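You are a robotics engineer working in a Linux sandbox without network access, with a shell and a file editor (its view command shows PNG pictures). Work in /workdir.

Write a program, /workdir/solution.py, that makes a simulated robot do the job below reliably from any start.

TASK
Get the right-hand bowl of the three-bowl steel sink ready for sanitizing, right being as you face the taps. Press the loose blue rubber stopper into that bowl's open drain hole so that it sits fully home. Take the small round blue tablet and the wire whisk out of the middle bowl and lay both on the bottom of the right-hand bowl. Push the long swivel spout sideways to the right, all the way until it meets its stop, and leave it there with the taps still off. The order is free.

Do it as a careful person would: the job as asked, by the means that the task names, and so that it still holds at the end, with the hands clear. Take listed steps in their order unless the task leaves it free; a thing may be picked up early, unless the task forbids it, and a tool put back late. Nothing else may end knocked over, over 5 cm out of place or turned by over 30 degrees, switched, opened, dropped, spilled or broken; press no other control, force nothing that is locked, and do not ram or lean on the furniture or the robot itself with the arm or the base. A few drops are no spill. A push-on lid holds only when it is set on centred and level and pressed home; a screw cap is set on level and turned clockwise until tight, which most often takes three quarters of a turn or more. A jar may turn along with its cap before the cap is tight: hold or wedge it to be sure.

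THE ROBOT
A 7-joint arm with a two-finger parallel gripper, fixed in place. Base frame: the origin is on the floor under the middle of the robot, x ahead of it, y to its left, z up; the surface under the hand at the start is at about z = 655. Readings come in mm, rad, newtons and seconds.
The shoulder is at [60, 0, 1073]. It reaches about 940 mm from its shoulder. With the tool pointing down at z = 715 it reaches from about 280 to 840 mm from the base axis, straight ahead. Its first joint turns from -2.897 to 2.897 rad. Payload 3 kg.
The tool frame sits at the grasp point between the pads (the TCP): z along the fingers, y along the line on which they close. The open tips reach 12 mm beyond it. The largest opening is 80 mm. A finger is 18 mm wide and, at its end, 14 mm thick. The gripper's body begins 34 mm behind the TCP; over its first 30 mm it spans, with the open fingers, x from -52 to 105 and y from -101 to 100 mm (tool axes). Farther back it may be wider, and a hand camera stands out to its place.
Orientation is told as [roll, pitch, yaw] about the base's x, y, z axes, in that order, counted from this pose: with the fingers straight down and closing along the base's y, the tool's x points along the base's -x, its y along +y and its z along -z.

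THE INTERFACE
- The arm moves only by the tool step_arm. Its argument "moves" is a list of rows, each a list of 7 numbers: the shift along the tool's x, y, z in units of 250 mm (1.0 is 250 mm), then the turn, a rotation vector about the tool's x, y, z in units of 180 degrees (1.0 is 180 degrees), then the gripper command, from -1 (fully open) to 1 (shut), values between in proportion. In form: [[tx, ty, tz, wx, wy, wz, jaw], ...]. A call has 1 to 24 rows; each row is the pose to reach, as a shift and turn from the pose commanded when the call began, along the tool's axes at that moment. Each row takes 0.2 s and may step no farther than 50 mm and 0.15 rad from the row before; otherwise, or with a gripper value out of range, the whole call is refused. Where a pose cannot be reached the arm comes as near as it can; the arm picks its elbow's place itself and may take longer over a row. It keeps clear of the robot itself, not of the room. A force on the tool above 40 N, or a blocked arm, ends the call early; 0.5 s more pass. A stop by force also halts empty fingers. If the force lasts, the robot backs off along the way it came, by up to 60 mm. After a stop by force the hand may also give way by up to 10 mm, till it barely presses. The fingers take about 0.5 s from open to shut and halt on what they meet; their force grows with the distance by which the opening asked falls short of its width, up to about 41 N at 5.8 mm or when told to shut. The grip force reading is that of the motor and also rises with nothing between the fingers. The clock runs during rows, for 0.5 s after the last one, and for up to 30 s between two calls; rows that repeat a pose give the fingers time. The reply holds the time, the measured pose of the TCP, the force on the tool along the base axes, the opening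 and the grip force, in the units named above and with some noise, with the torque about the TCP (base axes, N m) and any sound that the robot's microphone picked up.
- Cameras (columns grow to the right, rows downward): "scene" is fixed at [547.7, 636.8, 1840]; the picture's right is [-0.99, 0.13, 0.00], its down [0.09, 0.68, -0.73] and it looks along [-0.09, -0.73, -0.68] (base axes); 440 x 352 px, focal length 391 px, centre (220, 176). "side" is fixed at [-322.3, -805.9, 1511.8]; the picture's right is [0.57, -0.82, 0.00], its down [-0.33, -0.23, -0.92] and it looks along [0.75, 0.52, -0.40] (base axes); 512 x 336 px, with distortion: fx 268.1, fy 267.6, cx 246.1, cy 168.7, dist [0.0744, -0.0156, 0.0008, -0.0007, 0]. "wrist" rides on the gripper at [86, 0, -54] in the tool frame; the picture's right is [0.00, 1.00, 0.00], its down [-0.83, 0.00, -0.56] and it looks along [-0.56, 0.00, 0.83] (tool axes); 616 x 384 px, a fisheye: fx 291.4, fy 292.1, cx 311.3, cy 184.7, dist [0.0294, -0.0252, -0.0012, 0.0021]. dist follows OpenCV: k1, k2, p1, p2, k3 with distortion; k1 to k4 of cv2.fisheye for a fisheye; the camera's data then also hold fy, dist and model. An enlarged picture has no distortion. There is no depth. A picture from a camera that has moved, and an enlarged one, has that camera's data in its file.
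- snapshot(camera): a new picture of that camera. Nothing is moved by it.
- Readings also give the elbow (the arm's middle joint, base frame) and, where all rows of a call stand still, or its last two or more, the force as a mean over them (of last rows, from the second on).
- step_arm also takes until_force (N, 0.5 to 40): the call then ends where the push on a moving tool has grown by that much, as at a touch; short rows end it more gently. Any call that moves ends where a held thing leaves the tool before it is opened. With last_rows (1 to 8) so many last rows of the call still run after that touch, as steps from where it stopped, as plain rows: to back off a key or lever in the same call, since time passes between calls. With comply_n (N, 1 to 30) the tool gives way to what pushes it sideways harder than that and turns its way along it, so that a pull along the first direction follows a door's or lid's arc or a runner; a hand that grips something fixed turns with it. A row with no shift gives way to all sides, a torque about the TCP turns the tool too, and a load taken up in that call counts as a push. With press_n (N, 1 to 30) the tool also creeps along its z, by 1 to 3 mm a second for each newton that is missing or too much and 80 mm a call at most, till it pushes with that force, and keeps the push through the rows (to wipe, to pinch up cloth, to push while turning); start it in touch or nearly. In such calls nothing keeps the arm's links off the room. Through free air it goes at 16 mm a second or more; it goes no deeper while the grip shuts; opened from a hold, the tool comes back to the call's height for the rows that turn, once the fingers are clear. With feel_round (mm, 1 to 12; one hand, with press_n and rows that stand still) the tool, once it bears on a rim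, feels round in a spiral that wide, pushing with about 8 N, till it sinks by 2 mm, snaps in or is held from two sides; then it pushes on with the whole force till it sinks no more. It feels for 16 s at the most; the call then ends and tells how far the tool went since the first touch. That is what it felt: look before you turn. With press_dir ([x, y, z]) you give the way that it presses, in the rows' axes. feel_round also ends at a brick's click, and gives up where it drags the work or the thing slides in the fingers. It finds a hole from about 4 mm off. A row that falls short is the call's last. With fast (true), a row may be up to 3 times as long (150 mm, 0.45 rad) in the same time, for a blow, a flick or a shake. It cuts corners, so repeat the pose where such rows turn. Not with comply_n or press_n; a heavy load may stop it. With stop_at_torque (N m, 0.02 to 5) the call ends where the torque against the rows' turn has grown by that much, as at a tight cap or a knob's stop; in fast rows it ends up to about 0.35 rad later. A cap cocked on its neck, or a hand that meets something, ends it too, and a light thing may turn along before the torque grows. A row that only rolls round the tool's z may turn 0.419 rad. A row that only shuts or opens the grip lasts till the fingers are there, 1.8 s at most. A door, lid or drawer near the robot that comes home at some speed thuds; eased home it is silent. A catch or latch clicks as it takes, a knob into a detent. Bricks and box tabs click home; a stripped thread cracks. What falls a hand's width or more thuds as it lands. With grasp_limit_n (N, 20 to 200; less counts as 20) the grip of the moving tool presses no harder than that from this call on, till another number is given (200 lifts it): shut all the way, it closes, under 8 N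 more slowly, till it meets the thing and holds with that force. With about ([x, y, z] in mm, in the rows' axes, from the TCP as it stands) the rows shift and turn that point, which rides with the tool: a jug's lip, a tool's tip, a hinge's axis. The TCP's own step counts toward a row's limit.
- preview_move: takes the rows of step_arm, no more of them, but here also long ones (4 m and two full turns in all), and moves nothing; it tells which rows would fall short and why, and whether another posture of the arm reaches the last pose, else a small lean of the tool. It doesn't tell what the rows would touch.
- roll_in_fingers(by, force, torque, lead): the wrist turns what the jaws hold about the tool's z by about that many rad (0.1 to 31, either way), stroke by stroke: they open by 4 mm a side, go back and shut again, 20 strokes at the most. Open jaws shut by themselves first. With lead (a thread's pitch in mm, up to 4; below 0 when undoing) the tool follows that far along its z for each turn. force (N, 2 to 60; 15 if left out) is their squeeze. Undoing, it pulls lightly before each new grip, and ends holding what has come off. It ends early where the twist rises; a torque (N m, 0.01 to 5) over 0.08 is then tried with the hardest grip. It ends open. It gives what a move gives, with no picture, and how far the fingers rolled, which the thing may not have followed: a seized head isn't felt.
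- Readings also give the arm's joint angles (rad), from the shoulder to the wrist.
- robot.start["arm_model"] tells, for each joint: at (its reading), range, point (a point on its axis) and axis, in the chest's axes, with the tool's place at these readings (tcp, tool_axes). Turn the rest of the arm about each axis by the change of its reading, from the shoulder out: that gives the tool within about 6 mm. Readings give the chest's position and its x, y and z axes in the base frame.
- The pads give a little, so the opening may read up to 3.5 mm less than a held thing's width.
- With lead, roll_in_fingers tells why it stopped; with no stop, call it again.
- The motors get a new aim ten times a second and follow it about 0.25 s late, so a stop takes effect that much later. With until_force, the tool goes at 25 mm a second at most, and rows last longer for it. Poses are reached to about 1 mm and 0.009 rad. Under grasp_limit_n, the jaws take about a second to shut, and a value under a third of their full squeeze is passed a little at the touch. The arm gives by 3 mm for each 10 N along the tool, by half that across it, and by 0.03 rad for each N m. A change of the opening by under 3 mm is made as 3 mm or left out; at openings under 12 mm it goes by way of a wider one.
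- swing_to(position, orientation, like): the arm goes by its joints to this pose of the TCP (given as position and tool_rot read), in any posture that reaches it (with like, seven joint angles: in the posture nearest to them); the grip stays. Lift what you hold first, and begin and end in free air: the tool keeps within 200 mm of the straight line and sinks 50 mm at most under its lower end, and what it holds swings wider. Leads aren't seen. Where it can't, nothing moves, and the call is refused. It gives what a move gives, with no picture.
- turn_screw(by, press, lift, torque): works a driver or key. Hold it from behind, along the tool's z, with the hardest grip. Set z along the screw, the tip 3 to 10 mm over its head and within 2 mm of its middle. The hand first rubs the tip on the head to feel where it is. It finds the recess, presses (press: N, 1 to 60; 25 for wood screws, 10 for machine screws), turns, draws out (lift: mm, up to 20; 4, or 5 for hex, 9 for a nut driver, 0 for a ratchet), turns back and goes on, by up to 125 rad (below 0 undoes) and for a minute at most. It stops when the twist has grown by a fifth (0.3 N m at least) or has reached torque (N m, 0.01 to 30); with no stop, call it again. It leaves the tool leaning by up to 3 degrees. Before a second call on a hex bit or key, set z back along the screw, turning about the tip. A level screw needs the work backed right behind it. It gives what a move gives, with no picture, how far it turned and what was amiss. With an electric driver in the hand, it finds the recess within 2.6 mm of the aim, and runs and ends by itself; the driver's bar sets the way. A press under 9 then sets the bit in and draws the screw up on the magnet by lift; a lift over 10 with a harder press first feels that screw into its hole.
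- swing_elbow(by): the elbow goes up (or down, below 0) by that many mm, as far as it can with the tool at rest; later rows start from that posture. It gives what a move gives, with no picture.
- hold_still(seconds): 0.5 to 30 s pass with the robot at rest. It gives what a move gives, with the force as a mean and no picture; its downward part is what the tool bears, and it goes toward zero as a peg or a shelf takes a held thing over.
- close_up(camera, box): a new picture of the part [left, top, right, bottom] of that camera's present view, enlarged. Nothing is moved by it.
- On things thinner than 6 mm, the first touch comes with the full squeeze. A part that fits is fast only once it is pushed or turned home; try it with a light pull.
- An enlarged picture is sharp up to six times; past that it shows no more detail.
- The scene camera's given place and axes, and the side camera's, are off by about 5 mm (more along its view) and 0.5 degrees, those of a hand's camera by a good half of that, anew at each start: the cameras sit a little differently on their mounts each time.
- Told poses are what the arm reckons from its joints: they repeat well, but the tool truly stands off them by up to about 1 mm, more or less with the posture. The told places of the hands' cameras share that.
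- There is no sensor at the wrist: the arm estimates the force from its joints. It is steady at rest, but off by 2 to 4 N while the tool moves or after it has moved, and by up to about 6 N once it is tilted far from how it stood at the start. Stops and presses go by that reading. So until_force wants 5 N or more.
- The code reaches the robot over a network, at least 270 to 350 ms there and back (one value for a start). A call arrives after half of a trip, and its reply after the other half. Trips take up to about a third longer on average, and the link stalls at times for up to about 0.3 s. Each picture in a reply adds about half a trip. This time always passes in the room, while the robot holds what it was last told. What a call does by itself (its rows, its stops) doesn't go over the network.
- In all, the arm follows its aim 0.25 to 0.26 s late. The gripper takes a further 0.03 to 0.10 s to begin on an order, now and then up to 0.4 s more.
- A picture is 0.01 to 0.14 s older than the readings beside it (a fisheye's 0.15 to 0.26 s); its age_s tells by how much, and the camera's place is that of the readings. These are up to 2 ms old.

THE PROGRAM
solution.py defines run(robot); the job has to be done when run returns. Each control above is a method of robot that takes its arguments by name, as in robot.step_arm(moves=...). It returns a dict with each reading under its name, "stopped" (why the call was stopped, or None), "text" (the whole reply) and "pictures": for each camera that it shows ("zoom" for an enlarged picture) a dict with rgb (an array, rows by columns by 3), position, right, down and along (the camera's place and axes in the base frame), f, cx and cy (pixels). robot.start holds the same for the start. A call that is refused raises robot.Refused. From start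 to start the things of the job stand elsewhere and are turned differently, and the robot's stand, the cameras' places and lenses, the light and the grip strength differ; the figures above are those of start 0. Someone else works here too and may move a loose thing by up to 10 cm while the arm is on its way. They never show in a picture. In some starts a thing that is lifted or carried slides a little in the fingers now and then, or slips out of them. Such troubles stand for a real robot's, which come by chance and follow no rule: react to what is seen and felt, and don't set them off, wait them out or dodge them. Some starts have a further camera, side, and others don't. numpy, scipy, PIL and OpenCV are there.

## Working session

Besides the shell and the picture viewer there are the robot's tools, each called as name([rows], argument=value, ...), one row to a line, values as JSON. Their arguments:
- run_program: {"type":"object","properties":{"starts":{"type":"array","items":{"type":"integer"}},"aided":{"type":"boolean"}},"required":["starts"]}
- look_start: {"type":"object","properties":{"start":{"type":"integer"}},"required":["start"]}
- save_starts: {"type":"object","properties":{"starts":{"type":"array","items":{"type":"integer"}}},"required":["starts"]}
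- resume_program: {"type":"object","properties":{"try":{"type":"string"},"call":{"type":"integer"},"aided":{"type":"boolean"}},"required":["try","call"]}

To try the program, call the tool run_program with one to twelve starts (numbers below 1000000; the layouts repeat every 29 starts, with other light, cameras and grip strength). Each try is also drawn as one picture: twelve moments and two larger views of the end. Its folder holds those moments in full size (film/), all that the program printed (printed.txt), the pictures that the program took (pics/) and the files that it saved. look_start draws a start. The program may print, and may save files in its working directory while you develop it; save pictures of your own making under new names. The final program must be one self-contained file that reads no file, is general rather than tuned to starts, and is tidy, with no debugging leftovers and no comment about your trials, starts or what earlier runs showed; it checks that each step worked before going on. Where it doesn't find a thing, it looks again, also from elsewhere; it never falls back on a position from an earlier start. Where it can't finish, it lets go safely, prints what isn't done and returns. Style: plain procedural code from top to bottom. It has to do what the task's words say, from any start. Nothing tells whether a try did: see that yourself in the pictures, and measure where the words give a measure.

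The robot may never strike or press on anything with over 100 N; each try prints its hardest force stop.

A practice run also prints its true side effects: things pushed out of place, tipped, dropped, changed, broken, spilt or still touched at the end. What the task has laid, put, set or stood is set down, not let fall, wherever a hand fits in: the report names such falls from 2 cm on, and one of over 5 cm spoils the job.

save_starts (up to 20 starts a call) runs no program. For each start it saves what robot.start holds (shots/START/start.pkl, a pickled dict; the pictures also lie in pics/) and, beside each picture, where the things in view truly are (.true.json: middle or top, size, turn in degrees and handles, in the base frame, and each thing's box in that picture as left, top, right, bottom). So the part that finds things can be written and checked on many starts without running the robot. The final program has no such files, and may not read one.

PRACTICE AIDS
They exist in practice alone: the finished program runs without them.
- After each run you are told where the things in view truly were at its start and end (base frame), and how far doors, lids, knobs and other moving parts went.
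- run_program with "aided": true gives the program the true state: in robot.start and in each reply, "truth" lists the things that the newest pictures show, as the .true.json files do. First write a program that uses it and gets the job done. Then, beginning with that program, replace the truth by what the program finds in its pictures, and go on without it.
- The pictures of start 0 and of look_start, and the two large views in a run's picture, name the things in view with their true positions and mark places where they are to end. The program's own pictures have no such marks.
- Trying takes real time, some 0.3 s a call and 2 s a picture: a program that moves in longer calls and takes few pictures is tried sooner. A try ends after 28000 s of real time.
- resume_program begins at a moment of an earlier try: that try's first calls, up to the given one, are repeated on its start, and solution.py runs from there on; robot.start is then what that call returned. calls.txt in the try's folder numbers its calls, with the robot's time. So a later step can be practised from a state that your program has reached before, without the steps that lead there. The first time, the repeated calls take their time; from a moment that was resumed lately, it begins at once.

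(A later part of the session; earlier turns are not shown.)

View /workdir/runs/021_start119/film.png

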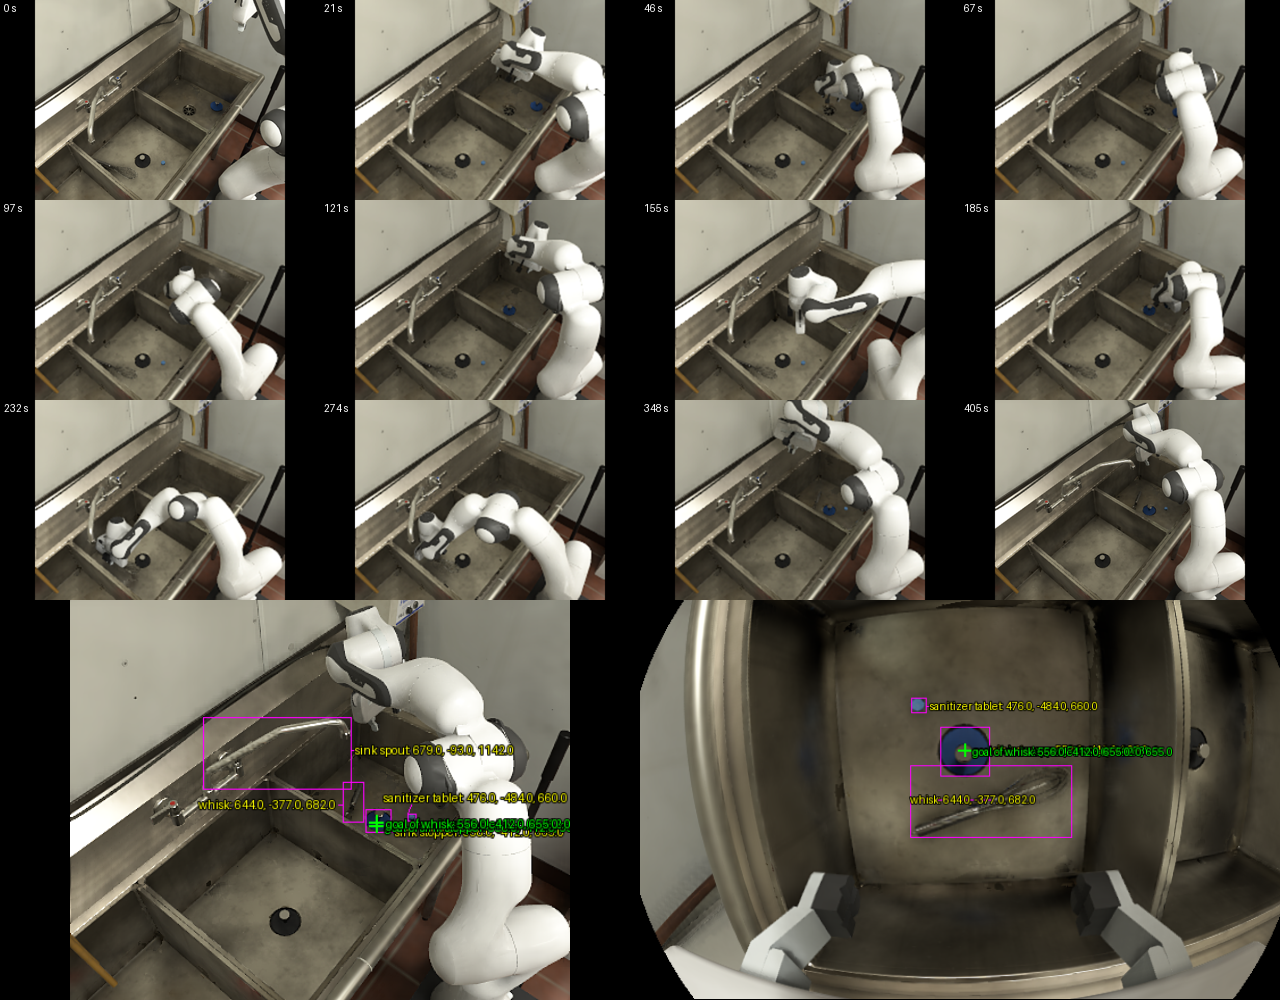

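View /workdir/runs/021_start127/film.png

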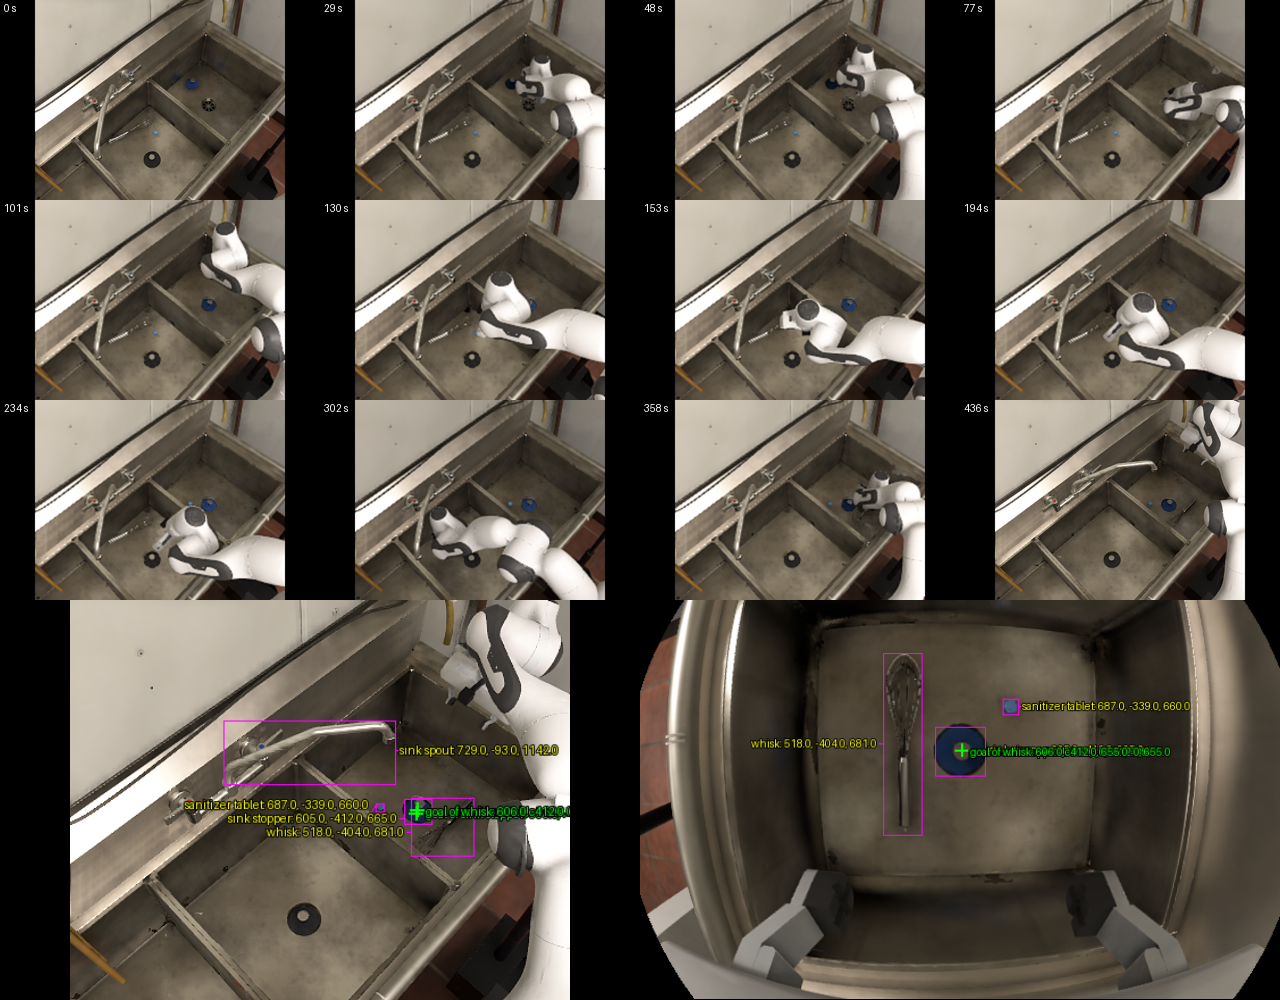

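run_program(starts=[128,129,130,131,132,133,134,135,136,137,138,139])

```text
start 128: the program ran to its end; ended at 300 s after 118 calls; force stops 0; side effects: none; picture: runs/022_start128/film.png
truly, at the start (base frame, mm): sink stopper middle [610.0, -380.0, 681.0], turned 92.0 degrees; sanitize sink drain top [456.0, -462.0, 639.0], turned -90.0 degrees; sanitizer tablet middle [287.0, -81.0, 660.0], turned 37.0 degrees; sanitize sink top [456.0, -462.0, 655.0], turned -90.0 degrees; whisk middle [579.0, 55.0, 682.0], turned 83.0 degrees; sink spout middle [572.0, 111.0, 1142.0], turned to -45.0 degrees (shut -52.0, open 52.0)
truly, at the end (base frame, mm): sink stopper middle [457.0, -463.0, 665.0], turned 92.0 degrees; sanitize sink drain top [456.0, -462.0, 639.0], turned -90.0 degrees; sanitizer tablet middle [370.0, -519.0, 660.0], turned -94.0 degrees; sanitize sink top [456.0, -462.0, 655.0], turned -90.0 degrees; whisk middle [542.0, -491.0, 682.0], turned 76.0 degrees; sink spout middle [579.0, -143.0, 1142.0], turned to 52.0 degrees (shut -52.0, open 52.0); cold tap middle [688.0, -133.0, 1057.0], turned to 0.0 degrees (shut 0.0, open 90.0)
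truly, parts that move: sink spout turns from -52 (shut) to 52 (open) degrees: -45 at the start, -45 to 52 on the way, 52 at the end; cold tap turns from 0 (shut) to 90 (open) degrees: 0 at the start, 0 to 0 on the way, 0 at the end; hot tap turns from 0 (shut) to 90 (open) degrees: 0 at the start, 0 to 0 on the way, 0 at the end; presoak button slides from 0 (shut) to 4 (open) mm: -0 at the start, -0 to -0 on the way, -0 at the end; pot soap knob turns from 0 (shut) to 90 (open) degrees: 0 at the start, 0 to 0 on the way, 0 at the end
All done.

start 129: the program ran to its end; ended at 314 s after 116 calls; force stops 0; side effects: none; picture: runs/022_start129/film.png
truly, at the start (base frame, mm): sink stopper middle [872.0, 101.0, 681.0], turned 39.0 degrees; sanitize sink drain top [791.0, 66.0, 639.0], turned -45.0 degrees; sanitizer tablet middle [528.0, 212.0, 660.0], turned -47.0 degrees; sanitize sink top [791.0, 66.0, 655.0], turned -45.0 degrees; whisk middle [576.0, 418.0, 682.0], turned -47.0 degrees; sink spout middle [467.0, 554.0, 1142.0], turned to -45.0 degrees (shut -52.0, open 52.0)
truly, at the end (base frame, mm): sink stopper middle [791.0, 68.0, 665.0], turned 46.0 degrees; sanitize sink drain top [791.0, 66.0, 639.0], turned -45.0 degrees; sanitizer tablet middle [705.0, -10.0, 660.0], turned -163.0 degrees; sanitize sink top [791.0, 66.0, 655.0], turned -45.0 degrees; whisk middle [826.0, -26.0, 682.0], turned 25.0 degrees; sink spout middle [652.0, 379.0, 1142.0], turned to 52.0 degrees (shut -52.0, open 52.0); presoak button middle [1081.0, -33.0, 1218.0], slid to -0.0 (shut 0.0, open 4.0)
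truly, parts that move: sink spout turns from -52 (shut) to 52 (open) degrees: -45 at the start, -45 to 52 on the way, 52 at the end; cold tap turns from 0 (shut) to 90 (open) degrees: 0 at the start, 0 to 0 on the way, 0 at the end; hot tap turns from 0 (shut) to 90 (open) degrees: 0 at the start, 0 to 0 on the way, 0 at the end; presoak button slides from 0 (shut) to 4 (open) mm: -0 at the start, -0 to -0 on the way, -0 at the end; pot soap knob turns from 0 (shut) to 90 (open) degrees: 0 at the start, 0 to 0 on the way, 0 at the end
All done.

start 130: the program ran to its end; ended at 367 s after 131 calls; force stops 0; side effects: none; picture: runs/022_start130/film.png
truly, at the start (base frame, mm): sink stopper middle [389.0, -679.0, 681.0], turned -116.0 degrees; sanitize sink drain top [506.0, -512.0, 639.0], turned -90.0 degrees; sanitizer tablet middle [346.0, -91.0, 660.0], turned -21.0 degrees; sanitize sink top [506.0, -512.0, 655.0], turned -90.0 degrees; whisk middle [552.0, 78.0, 682.0], turned 172.0 degrees; sink spout middle [622.0, 62.0, 1142.0], turned to -45.0 degrees (shut -52.0, open 52.0)
truly, at the end (base frame, mm): sink stopper middle [506.0, -513.0, 665.0], turned -26.0 degrees; sanitize sink drain top [506.0, -512.0, 639.0], turned -90.0 degrees; sanitizer tablet middle [618.0, -524.0, 660.0], turned -160.0 degrees; sanitize sink top [506.0, -512.0, 655.0], turned -90.0 degrees; whisk middle [439.0, -571.0, 676.0], turned -59.0 degrees; sink spout middle [629.0, -193.0, 1142.0], turned to 52.0 degrees (shut -52.0, open 52.0); presoak button middle [641.0, -788.0, 1218.0], slid to -0.0 (shut 0.0, open 4.0)
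truly, parts that move: sink spout turns from -52 (shut) to 52 (open) degrees: -45 at the start, -45 to 52 on the way, 52 at the end; cold tap turns from 0 (shut) to 90 (open) degrees: 0 at the start, 0 to 0 on the way, 0 at the end; hot tap turns from 0 (shut) to 90 (open) degrees: 0 at the start, 0 to 0 on the way, 0 at the end; presoak button slides from 0 (shut) to 4 (open) mm: -0 at the start, -0 to -0 on the way, -0 at the end; pot soap knob turns from 0 (shut) to 90 (open) degrees: 0 at the start, 0 to 0 on the way, 0 at the end
All done.

start 131: the program ran to its end; ended at 348 s after 129 calls; force stops 0; side effects: none; picture: runs/022_start131/film.png
truly, at the start (base frame, mm): sink stopper middle [379.0, -593.0, 681.0], turned 102.0 degrees; sanitize sink drain top [506.0, -512.0, 639.0], turned -90.0 degrees; sanitizer tablet middle [359.0, -150.0, 660.0], turned -5.0 degrees; sanitize sink top [506.0, -512.0, 655.0], turned -90.0 degrees; whisk middle [650.0, -102.0, 682.0], turned -104.0 degrees; sink spout middle [622.0, 62.0, 1142.0], turned to -45.0 degrees (shut -52.0, open 52.0)
truly, at the end (base frame, mm): sink stopper middle [507.0, -512.0, 665.0], turned 100.0 degrees; sanitize sink drain top [506.0, -512.0, 639.0], turned -90.0 degrees; sanitizer tablet middle [503.0, -628.0, 660.0], turned 9.0 degrees; sanitize sink top [506.0, -512.0, 655.0], turned -90.0 degrees; whisk middle [408.0, -483.0, 682.0], turned 94.0 degrees; sink spout middle [629.0, -193.0, 1142.0], turned to 52.0 degrees (shut -52.0, open 52.0)
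truly, parts that move: sink spout turns from -52 (shut) to 52 (open) degrees: -45 at the start, -45 to 52 on the way, 52 at the end; cold tap turns from 0 (shut) to 90 (open) degrees: 0 at the start, 0 to 0 on the way, 0 at the end; hot tap turns from 0 (shut) to 90 (open) degrees: 0 at the start, 0 to 0 on the way, 0 at the end; presoak button slides from 0 (shut) to 4 (open) mm: -0 at the start, -0 to -0 on the way, -0 at the end; pot soap knob turns from 0 (shut) to 90 (open) degrees: 0 at the start, 0 to 0 on the way, 0 at the end
All done.

start 132: the program ran to its end; ended at 341 s after 135 calls; force stops 0; side effects: none; picture: runs/022_start132/film.png
truly, at the start (base frame, mm): sink stopper middle [795.0, -27.0, 681.0], turned 62.0 degrees; sanitize sink drain top [720.0, 66.0, 639.0], turned -45.0 degrees; sanitizer tablet middle [419.0, 231.0, 660.0], turned 96.0 degrees; sanitize sink top [720.0, 66.0, 655.0], turned -45.0 degrees; whisk middle [540.0, 449.0, 682.0], turned -26.0 degrees; sink spout middle [396.0, 554.0, 1142.0], turned to -45.0 degrees (shut -52.0, open 52.0)
truly, at the end (base frame, mm): sink stopper middle [721.0, 66.0, 665.0], turned 62.0 degrees; sanitize sink drain top [720.0, 66.0, 639.0], turned -45.0 degrees; sanitizer tablet middle [734.0, -42.0, 660.0], turned 69.0 degrees; sanitize sink top [720.0, 66.0, 655.0], turned -45.0 degrees; whisk middle [815.0, 81.0, 680.0], turned -91.0 degrees; sink spout middle [581.0, 379.0, 1142.0], turned to 52.0 degrees (shut -52.0, open 52.0); presoak button middle [1011.0, -33.0, 1218.0], slid to -0.0 (shut 0.0, open 4.0); cold tap middle [651.0, 463.0, 1057.0], turned to 0.0 degrees (shut 0.0, open 90.0)
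truly, parts that move: sink spout turns from -52 (shut) to 52 (open) degrees: -45 at the start, -45 to 52 on the way, 52 at the end; hot tap turns from 0 (shut) to 90 (open) degrees: 0 at the start, 0 to 0 on the way, 0 at the end; cold tap turns from 0 (shut) to 90 (open) degrees: 0 at the start, 0 to 0 on the way, 0 at the end; presoak button slides from 0 (shut) to 4 (open) mm: -0 at the start, -0 to -0 on the way, -0 at the end; pot soap knob turns from 0 (shut) to 90 (open) degrees: 0 at the start, 0 to 0 on the way, 0 at the end
Setback: stopped on the way up (stopped in row 3: the held thing left the tool; the commanded pose is now the measured one)
All done.

start 133: the program ran to its end; ended at 281 s after 113 calls; force stops 0; side effects: none; picture: runs/022_start133/film.png
truly, at the start (base frame, mm): sink stopper middle [395.0, -410.0, 681.0], turned 173.0 degrees; sanitize sink drain top [506.0, -462.0, 639.0], turned -90.0 degrees; sanitizer tablet middle [447.0, -83.0, 660.0], turned -33.0 degrees; sanitize sink top [506.0, -462.0, 655.0], turned -90.0 degrees; whisk middle [625.0, -3.0, 682.0], turned 86.0 degrees; sink spout middle [622.0, 111.0, 1142.0], turned to -45.0 degrees (shut -52.0, open 52.0)
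truly, at the end (base frame, mm): sink stopper middle [507.0, -463.0, 665.0], turned 172.0 degrees; sanitize sink drain top [506.0, -462.0, 639.0], turned -90.0 degrees; sanitizer tablet middle [489.0, -571.0, 660.0], turned -3.0 degrees; sanitize sink top [506.0, -462.0, 655.0], turned -90.0 degrees; whisk middle [596.0, -470.0, 682.0], turned 90.0 degrees; sink spout middle [629.0, -143.0, 1142.0], turned to 52.0 degrees (shut -52.0, open 52.0)
truly, parts that move: sink spout turns from -52 (shut) to 52 (open) degrees: -45 at the start, -45 to 52 on the way, 52 at the end; cold tap turns from 0 (shut) to 90 (open) degrees: 0 at the start, 0 to 0 on the way, 0 at the end; hot tap turns from 0 (shut) to 90 (open) degrees: 0 at the start, 0 to 0 on the way, 0 at the end; presoak button slides from 0 (shut) to 4 (open) mm: -0 at the start, -0 to -0 on the way, -0 at the end; pot soap knob turns from 0 (shut) to 90 (open) degrees: 0 at the start, 0 to 0 on the way, 0 at the end
All done.

start 134: the program ran to its end; ended at 344 s after 129 calls; force stops 0; side effects: none; picture: runs/022_start134/film.png
truly, at the start (base frame, mm): sink stopper middle [693.0, -498.0, 681.0], turned 3.0 degrees; sanitize sink drain top [506.0, -512.0, 639.0], turned -90.0 degrees; sanitizer tablet middle [555.0, -223.0, 660.0], turned -162.0 degrees; sanitize sink top [506.0, -512.0, 655.0], turned -90.0 degrees; whisk middle [669.0, 20.0, 682.0], turned 89.0 degrees; sink spout middle [622.0, 62.0, 1142.0], turned to -45.0 degrees (shut -52.0, open 52.0); pot soap knob middle [745.0, 376.0, 1375.0], turned to 0.0 degrees (shut 0.0, open 90.0); hot tap middle [738.0, 58.0, 1057.0], turned to 0.0 degrees (shut 0.0, open 90.0)
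truly, at the end (base frame, mm): sink stopper middle [507.0, -512.0, 665.0], turned 3.0 degrees; sanitize sink drain top [506.0, -512.0, 639.0], turned -90.0 degrees; sanitizer tablet middle [612.0, -470.0, 660.0], turned -10.0 degrees; sanitize sink top [506.0, -512.0, 655.0], turned -90.0 degrees; whisk middle [404.0, -510.0, 680.0], turned 86.0 degrees; sink spout middle [629.0, -193.0, 1142.0], turned to 52.0 degrees (shut -52.0, open 52.0); presoak button middle [641.0, -788.0, 1218.0], slid to -0.0 (shut 0.0, open 4.0)
truly, parts that move: sink spout turns from -52 (shut) to 52 (open) degrees: -45 at the start, -45 to 52 on the way, 52 at the end; pot soap knob turns from 0 (shut) to 90 (open) degrees: 0 at the start, 0 to 0 on the way, 0 at the end; hot tap turns from 0 (shut) to 90 (open) degrees: 0 at the start, 0 to 0 on the way, 0 at the end; cold tap turns from 0 (shut) to 90 (open) degrees: 0 at the start, 0 to 0 on the way, 0 at the end; presoak button slides from 0 (shut) to 4 (open) mm: -0 at the start, -0 to -0 on the way, -0 at the end
All done.

start 135: the program ran to its end; ended at 343 s after 130 calls; force stops 0; side effects: none; picture: runs/022_start135/film.png
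truly, at the start (base frame, mm): sink stopper middle [311.0, -416.0, 681.0], turned 147.0 degrees; sanitize sink drain top [506.0, -512.0, 639.0], turned -90.0 degrees; sanitizer tablet middle [417.0, -204.0, 660.0], turned 57.0 degrees; sanitize sink top [506.0, -512.0, 655.0], turned -90.0 degrees; whisk middle [584.0, 25.0, 682.0], turned -90.0 degrees; sink spout middle [622.0, 62.0, 1142.0], turned to -45.0 degrees (shut -52.0, open 52.0)
truly, at the end (base frame, mm): sink stopper middle [510.0, -510.0, 665.0], turned 43.0 degrees; sanitize sink drain top [506.0, -512.0, 639.0], turned -90.0 degrees; sanitizer tablet middle [551.0, -618.0, 660.0], turned 36.0 degrees; sanitize sink top [506.0, -512.0, 655.0], turned -90.0 degrees; whisk middle [419.0, -550.0, 682.0], turned 112.0 degrees; sink spout middle [629.0, -193.0, 1142.0], turned to 52.0 degrees (shut -52.0, open 52.0); cold tap middle [738.0, -183.0, 1057.0], turned to 0.0 degrees (shut 0.0, open 90.0)
truly, parts that move: sink spout turns from -52 (shut) to 52 (open) degrees: -45 at the start, -45 to 52 on the way, 52 at the end; cold tap turns from 0 (shut) to 90 (open) degrees: 0 at the start, 0 to 0 on the way, 0 at the end; hot tap turns from 0 (shut) to 90 (open) degrees: 0 at the start, 0 to 0 on the way, 0 at the end; pot soap knob turns from 0 (shut) to 90 (open) degrees: 0 at the start, 0 to 0 on the way, 0 at the end
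Setback: the tablet has moved
All done.

start 136: the program ran to its end; ended at 370 s after 140 calls; force stops 0; side effects: none; picture: runs/022_start136/film.png
truly, at the start (base frame, mm): sink stopper middle [738.0, 340.0, 681.0], turned 29.0 degrees; sanitize sink drain top [720.0, 137.0, 639.0], turned -45.0 degrees; sanitizer tablet middle [461.0, 294.0, 660.0], turned 127.0 degrees; sanitize sink top [720.0, 137.0, 655.0], turned -45.0 degrees; whisk middle [307.0, 551.0, 682.0], turned -137.0 degrees; sink spout middle [396.0, 625.0, 1142.0], turned to -45.0 degrees (shut -52.0, open 52.0)
truly, at the end (base frame, mm): sink stopper middle [718.0, 138.0, 665.0], turned 29.0 degrees; sanitize sink drain top [720.0, 137.0, 639.0], turned -45.0 degrees; sanitizer tablet middle [734.0, 250.0, 660.0], turned -52.0 degrees; sanitize sink top [720.0, 137.0, 655.0], turned -45.0 degrees; whisk middle [761.0, 58.0, 680.0], turned 24.0 degrees; sink spout middle [581.0, 450.0, 1142.0], turned to 52.0 degrees (shut -52.0, open 52.0); presoak button middle [1011.0, 38.0, 1218.0], slid to -0.0 (shut 0.0, open 4.0); cold tap middle [651.0, 534.0, 1057.0], turned to 0.0 degrees (shut 0.0, open 90.0)
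truly, parts that move: sink spout turns from -52 (shut) to 52 (open) degrees: -45 at the start, -45 to 52 on the way, 52 at the end; hot tap turns from 0 (shut) to 90 (open) degrees: 0 at the start, 0 to 0 on the way, 0 at the end; cold tap turns from 0 (shut) to 90 (open) degrees: 0 at the start, 0 to 0 on the way, 0 at the end; presoak button slides from 0 (shut) to 4 (open) mm: -0 at the start, -0 to -0 on the way, -0 at the end; pot soap knob turns from 0 (shut) to 90 (open) degrees: 0 at the start, 0 to 0 on the way, 0 at the end
Setback: stopped on the way up (stopped in row 6: the held thing left the tool; the commanded pose is now the measured one)
All done.

start 137: the program ran to its end; ended at 321 s after 120 calls; force stops 0; side effects: none; picture: runs/022_start137/film.png
truly, at the start (base frame, mm): sink stopper middle [761.0, -38.0, 681.0], turned -178.0 degrees; sanitize sink drain top [791.0, 67.0, 639.0], turned -45.0 degrees; sanitizer tablet middle [609.0, 266.0, 660.0], turned 154.0 degrees; sanitize sink top [791.0, 67.0, 655.0], turned -45.0 degrees; whisk middle [607.0, 451.0, 682.0], turned 122.0 degrees; sink spout middle [467.0, 554.0, 1142.0], turned to -45.0 degrees (shut -52.0, open 52.0)
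truly, at the end (base frame, mm): sink stopper middle [790.0, 64.0, 665.0], turned -178.0 degrees; sanitize sink drain top [791.0, 67.0, 639.0], turned -45.0 degrees; sanitizer tablet middle [683.0, 99.0, 660.0], turned -41.0 degrees; sanitize sink top [791.0, 67.0, 655.0], turned -45.0 degrees; whisk middle [738.0, -36.0, 682.0], turned 167.0 degrees; sink spout middle [652.0, 379.0, 1142.0], turned to 52.0 degrees (shut -52.0, open 52.0); cold tap middle [722.0, 463.0, 1057.0], turned to 0.0 degrees (shut 0.0, open 90.0); presoak button middle [1081.0, -33.0, 1218.0], slid to -0.0 (shut 0.0, open 4.0)
truly, parts that move: sink spout turns from -52 (shut) to 52 (open) degrees: -45 at the start, -45 to 52 on the way, 52 at the end; cold tap turns from 0 (shut) to 90 (open) degrees: 0 at the start, 0 to 0 on the way, 0 at the end; hot tap turns from 0 (shut) to 90 (open) degrees: 0 at the start, 0 to 0 on the way, 0 at the end; presoak button slides from 0 (shut) to 4 (open) mm: -0 at the start, -0 to -0 on the way, -0 at the end; pot soap knob turns from 0 (shut) to 90 (open) degrees: 0 at the start, 0 to 0 on the way, 0 at the end
All done.

start 138: the program ran to its end; ended at 368 s after 142 calls; force stops 0; side effects: none; picture: runs/022_start138/film.png
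truly, at the start (base frame, mm): sink stopper middle [618.0, -558.0, 681.0], turned 166.0 degrees; sanitize sink drain top [556.0, -462.0, 639.0], turned -90.0 degrees; sanitizer tablet middle [367.0, -35.0, 660.0], turned -43.0 degrees; sanitize sink top [556.0, -462.0, 655.0], turned -90.0 degrees; whisk middle [550.0, 146.0, 682.0], turned -19.0 degrees; sink spout middle [672.0, 112.0, 1142.0], turned to -45.0 degrees (shut -52.0, open 52.0)
truly, at the end (base frame, mm): sink stopper middle [555.0, -463.0, 665.0], turned 168.0 degrees; sanitize sink drain top [556.0, -462.0, 639.0], turned -90.0 degrees; sanitizer tablet middle [441.0, -498.0, 660.0], turned -97.0 degrees; sanitize sink top [556.0, -462.0, 655.0], turned -90.0 degrees; whisk middle [652.0, -482.0, 682.0], turned -113.0 degrees; sink spout middle [679.0, -143.0, 1142.0], turned to 52.0 degrees (shut -52.0, open 52.0)
truly, parts that move: sink spout turns from -52 (shut) to 52 (open) degrees: -45 at the start, -45 to 52 on the way, 52 at the end; cold tap turns from 0 (shut) to 90 (open) degrees: 0 at the start, 0 to 0 on the way, 0 at the end; hot tap turns from 0 (shut) to 90 (open) degrees: 0 at the start, 0 to 0 on the way, 0 at the end; presoak button slides from 0 (shut) to 4 (open) mm: -0 at the start, -0 to -0 on the way, -0 at the end; pot soap knob turns from 0 (shut) to 90 (open) degrees: 0 at the start, 0 to 0 on the way, 0 at the end
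Setback: the fingers missed the tablet (opening 0 mm)
All done.

start 139: the program ran to its end; ended at 371 s after 141 calls; force stops 0; side effects: none; picture: runs/022_start139/film.png
truly, at the start (base frame, mm): sink stopper middle [614.0, -545.0, 681.0], turned -78.0 degrees; sanitize sink drain top [556.0, -462.0, 639.0], turned -90.0 degrees; sanitizer tablet middle [426.0, 60.0, 660.0], turned 106.0 degrees; sanitize sink top [556.0, -462.0, 655.0], turned -90.0 degrees; whisk middle [610.0, 139.0, 682.0], turned -170.0 degrees; sink spout middle [672.0, 111.0, 1142.0], turned to -45.0 degrees (shut -52.0, open 52.0)
truly, at the end (base frame, mm): sink stopper middle [555.0, -465.0, 665.0], turned -78.0 degrees; sanitize sink drain top [556.0, -462.0, 639.0], turned -90.0 degrees; sanitizer tablet middle [665.0, -457.0, 660.0], turned -34.0 degrees; sanitize sink top [556.0, -462.0, 655.0], turned -90.0 degrees; whisk middle [469.0, -499.0, 682.0], turned 107.0 degrees; sink spout middle [679.0, -143.0, 1142.0], turned to 52.0 degrees (shut -52.0, open 52.0); presoak button middle [691.0, -738.0, 1218.0], slid to -0.0 (shut 0.0, open 4.0); cold tap middle [788.0, -133.0, 1057.0], turned to 0.0 degrees (shut 0.0, open 90.0)
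truly, parts that move: sink spout turns from -52 (shut) to 52 (open) degrees: -45 at the start, -45 to 52 on the way, 52 at the end; cold tap turns from 0 (shut) to 90 (open) degrees: 0 at the start, 0 to 0 on the way, 0 at the end; hot tap turns from 0 (shut) to 90 (open) degrees: 0 at the start, 0 to 0 on the way, 0 at the end; presoak button slides from 0 (shut) to 4 (open) mm: -0 at the start, -0 to -0 on the way, -0 at the end; pot soap knob turns from 0 (shut) to 90 (open) degrees: 0 at the start, 0 to 0 on the way, 0 at the end
Setback: the fingers missed the plug (opening 0 mm)
All done.
```

View /workdir/runs/022_start135/film.png

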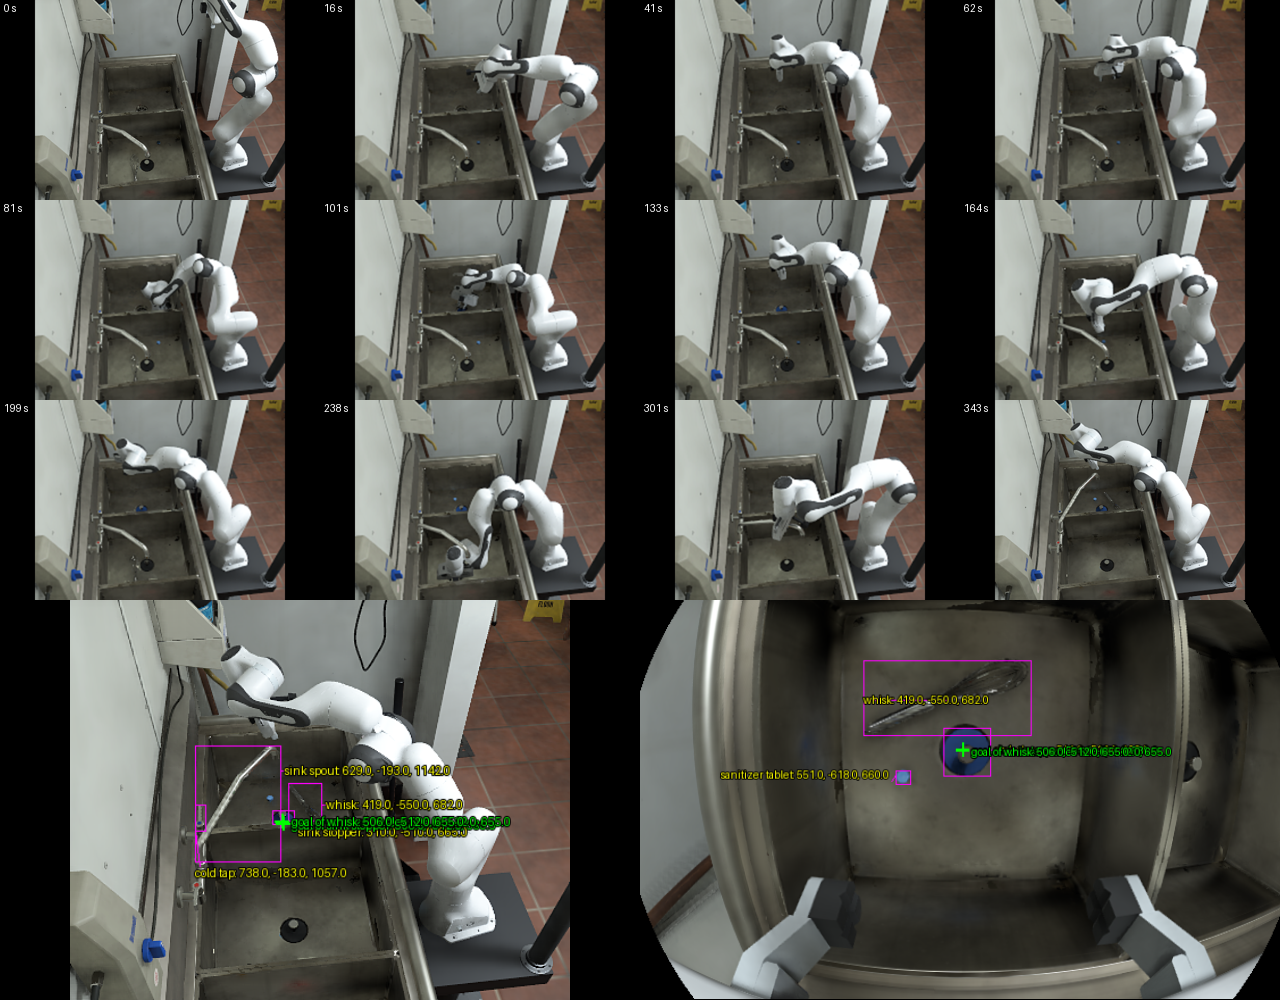

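View /workdir/runs/022_start130/film.png

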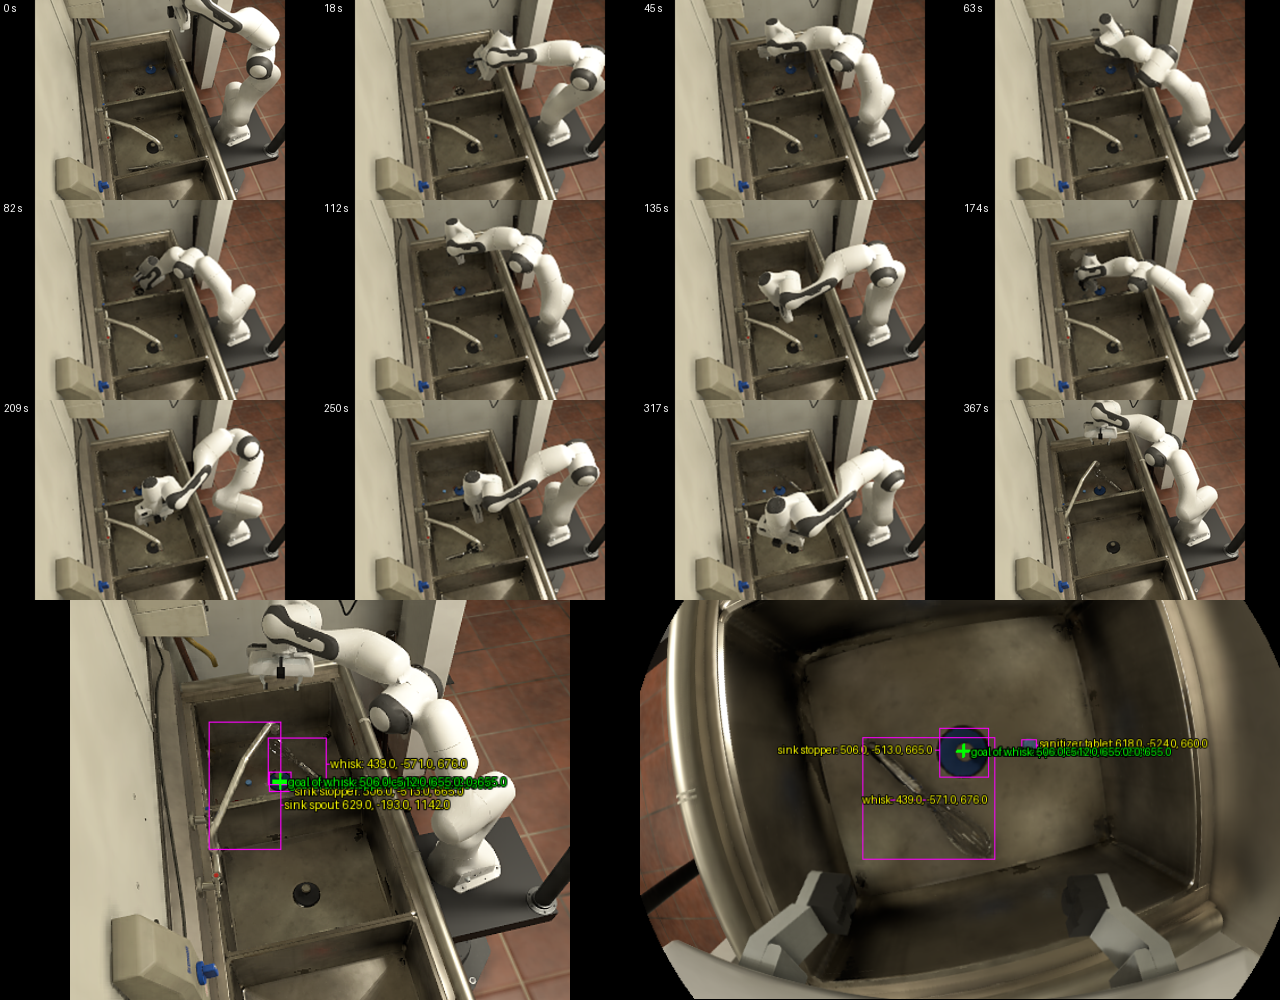

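```bash
cd /workdir && ls runs/022_start135/pics | tail -40 && wc -l src/* && ls shots | tr '\n' ' ' && ls runs | tr '\n' ' '
```

```text
000_wrist.json
000_wrist.png
005_zoom.json
005_zoom.png
006_wrist.json
006_wrist.png
012_zoom.json
012_zoom.png
013_zoom.json
013_zoom.png
020_zoom.json
020_zoom.png
029_zoom.json
029_zoom.png
035_zoom.json
035_zoom.png
042_zoom.json
042_zoom.png
062_zoom.json
062_zoom.png
076_zoom.json
076_zoom.png
081_zoom.json
081_zoom.png
089_zoom.json
089_zoom.png
093_zoom.json
093_zoom.png
112_zoom.json
112_zoom.png
117_zoom.json
117_zoom.png
122_zoom.json
122_zoom.png
140_zoom.json
140_zoom.png
159_wrist.json
159_wrist.png
165_zoom.json
165_zoom.png
   79 src/a_head.py
  187 src/b_arm.py
  163 src/c_move.py
  101 src/d_see.py
  311 src/e_find.py
  351 src/f_work.py
   71 src/g_run.py
   33 src/x_drag.py
    6 src/x_force.py
    2 src/x_lim.py
   29 src/x_plug.py
   57 src/z_aided.py
   64 src/z_dev.py
 1454 total
0 1 10 11 12 13 14 15 16 17 18 19 2 20 21 22 23 24 25 26 27 28 3 4 5 6 7 8 9 003_start3 004_start3 005_start0 006_start0 007_start4 008_start4 009_start4 010_start21 010_start3 010_start7 011_start27 012_start11 012_start21 012_start22 012_start7 013_start29 013_start30 013_start31 013_start32 013_start33 013_start34 013_start35 013_start37 013_start38 013_start39 013_start41 013_start42 014_start43 014_start44 014_start45 014_start46 014_start47 014_start48 014_start49 014_start52 014_start53 014_start54 014_start55 014_start57 015_start27 015_start45 016_start0 016_start27 017_start65 017_start69 017_start72 017_start77 018_start65 018_start77 019_start65 019_start79 019_start80 020_start65 020_start73 020_start79 020_start80 021_start116 021_start117 021_start118 021_start119 021_start120 021_start121 021_start122 021_start123 021_start124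 021_start125 021_start126 021_start127 022_start128 022_start129 022_start130 022_start131 022_start132 022_start133 022_start134 022_start135 022_start136 022_start137 022_start138 022_start139 
```

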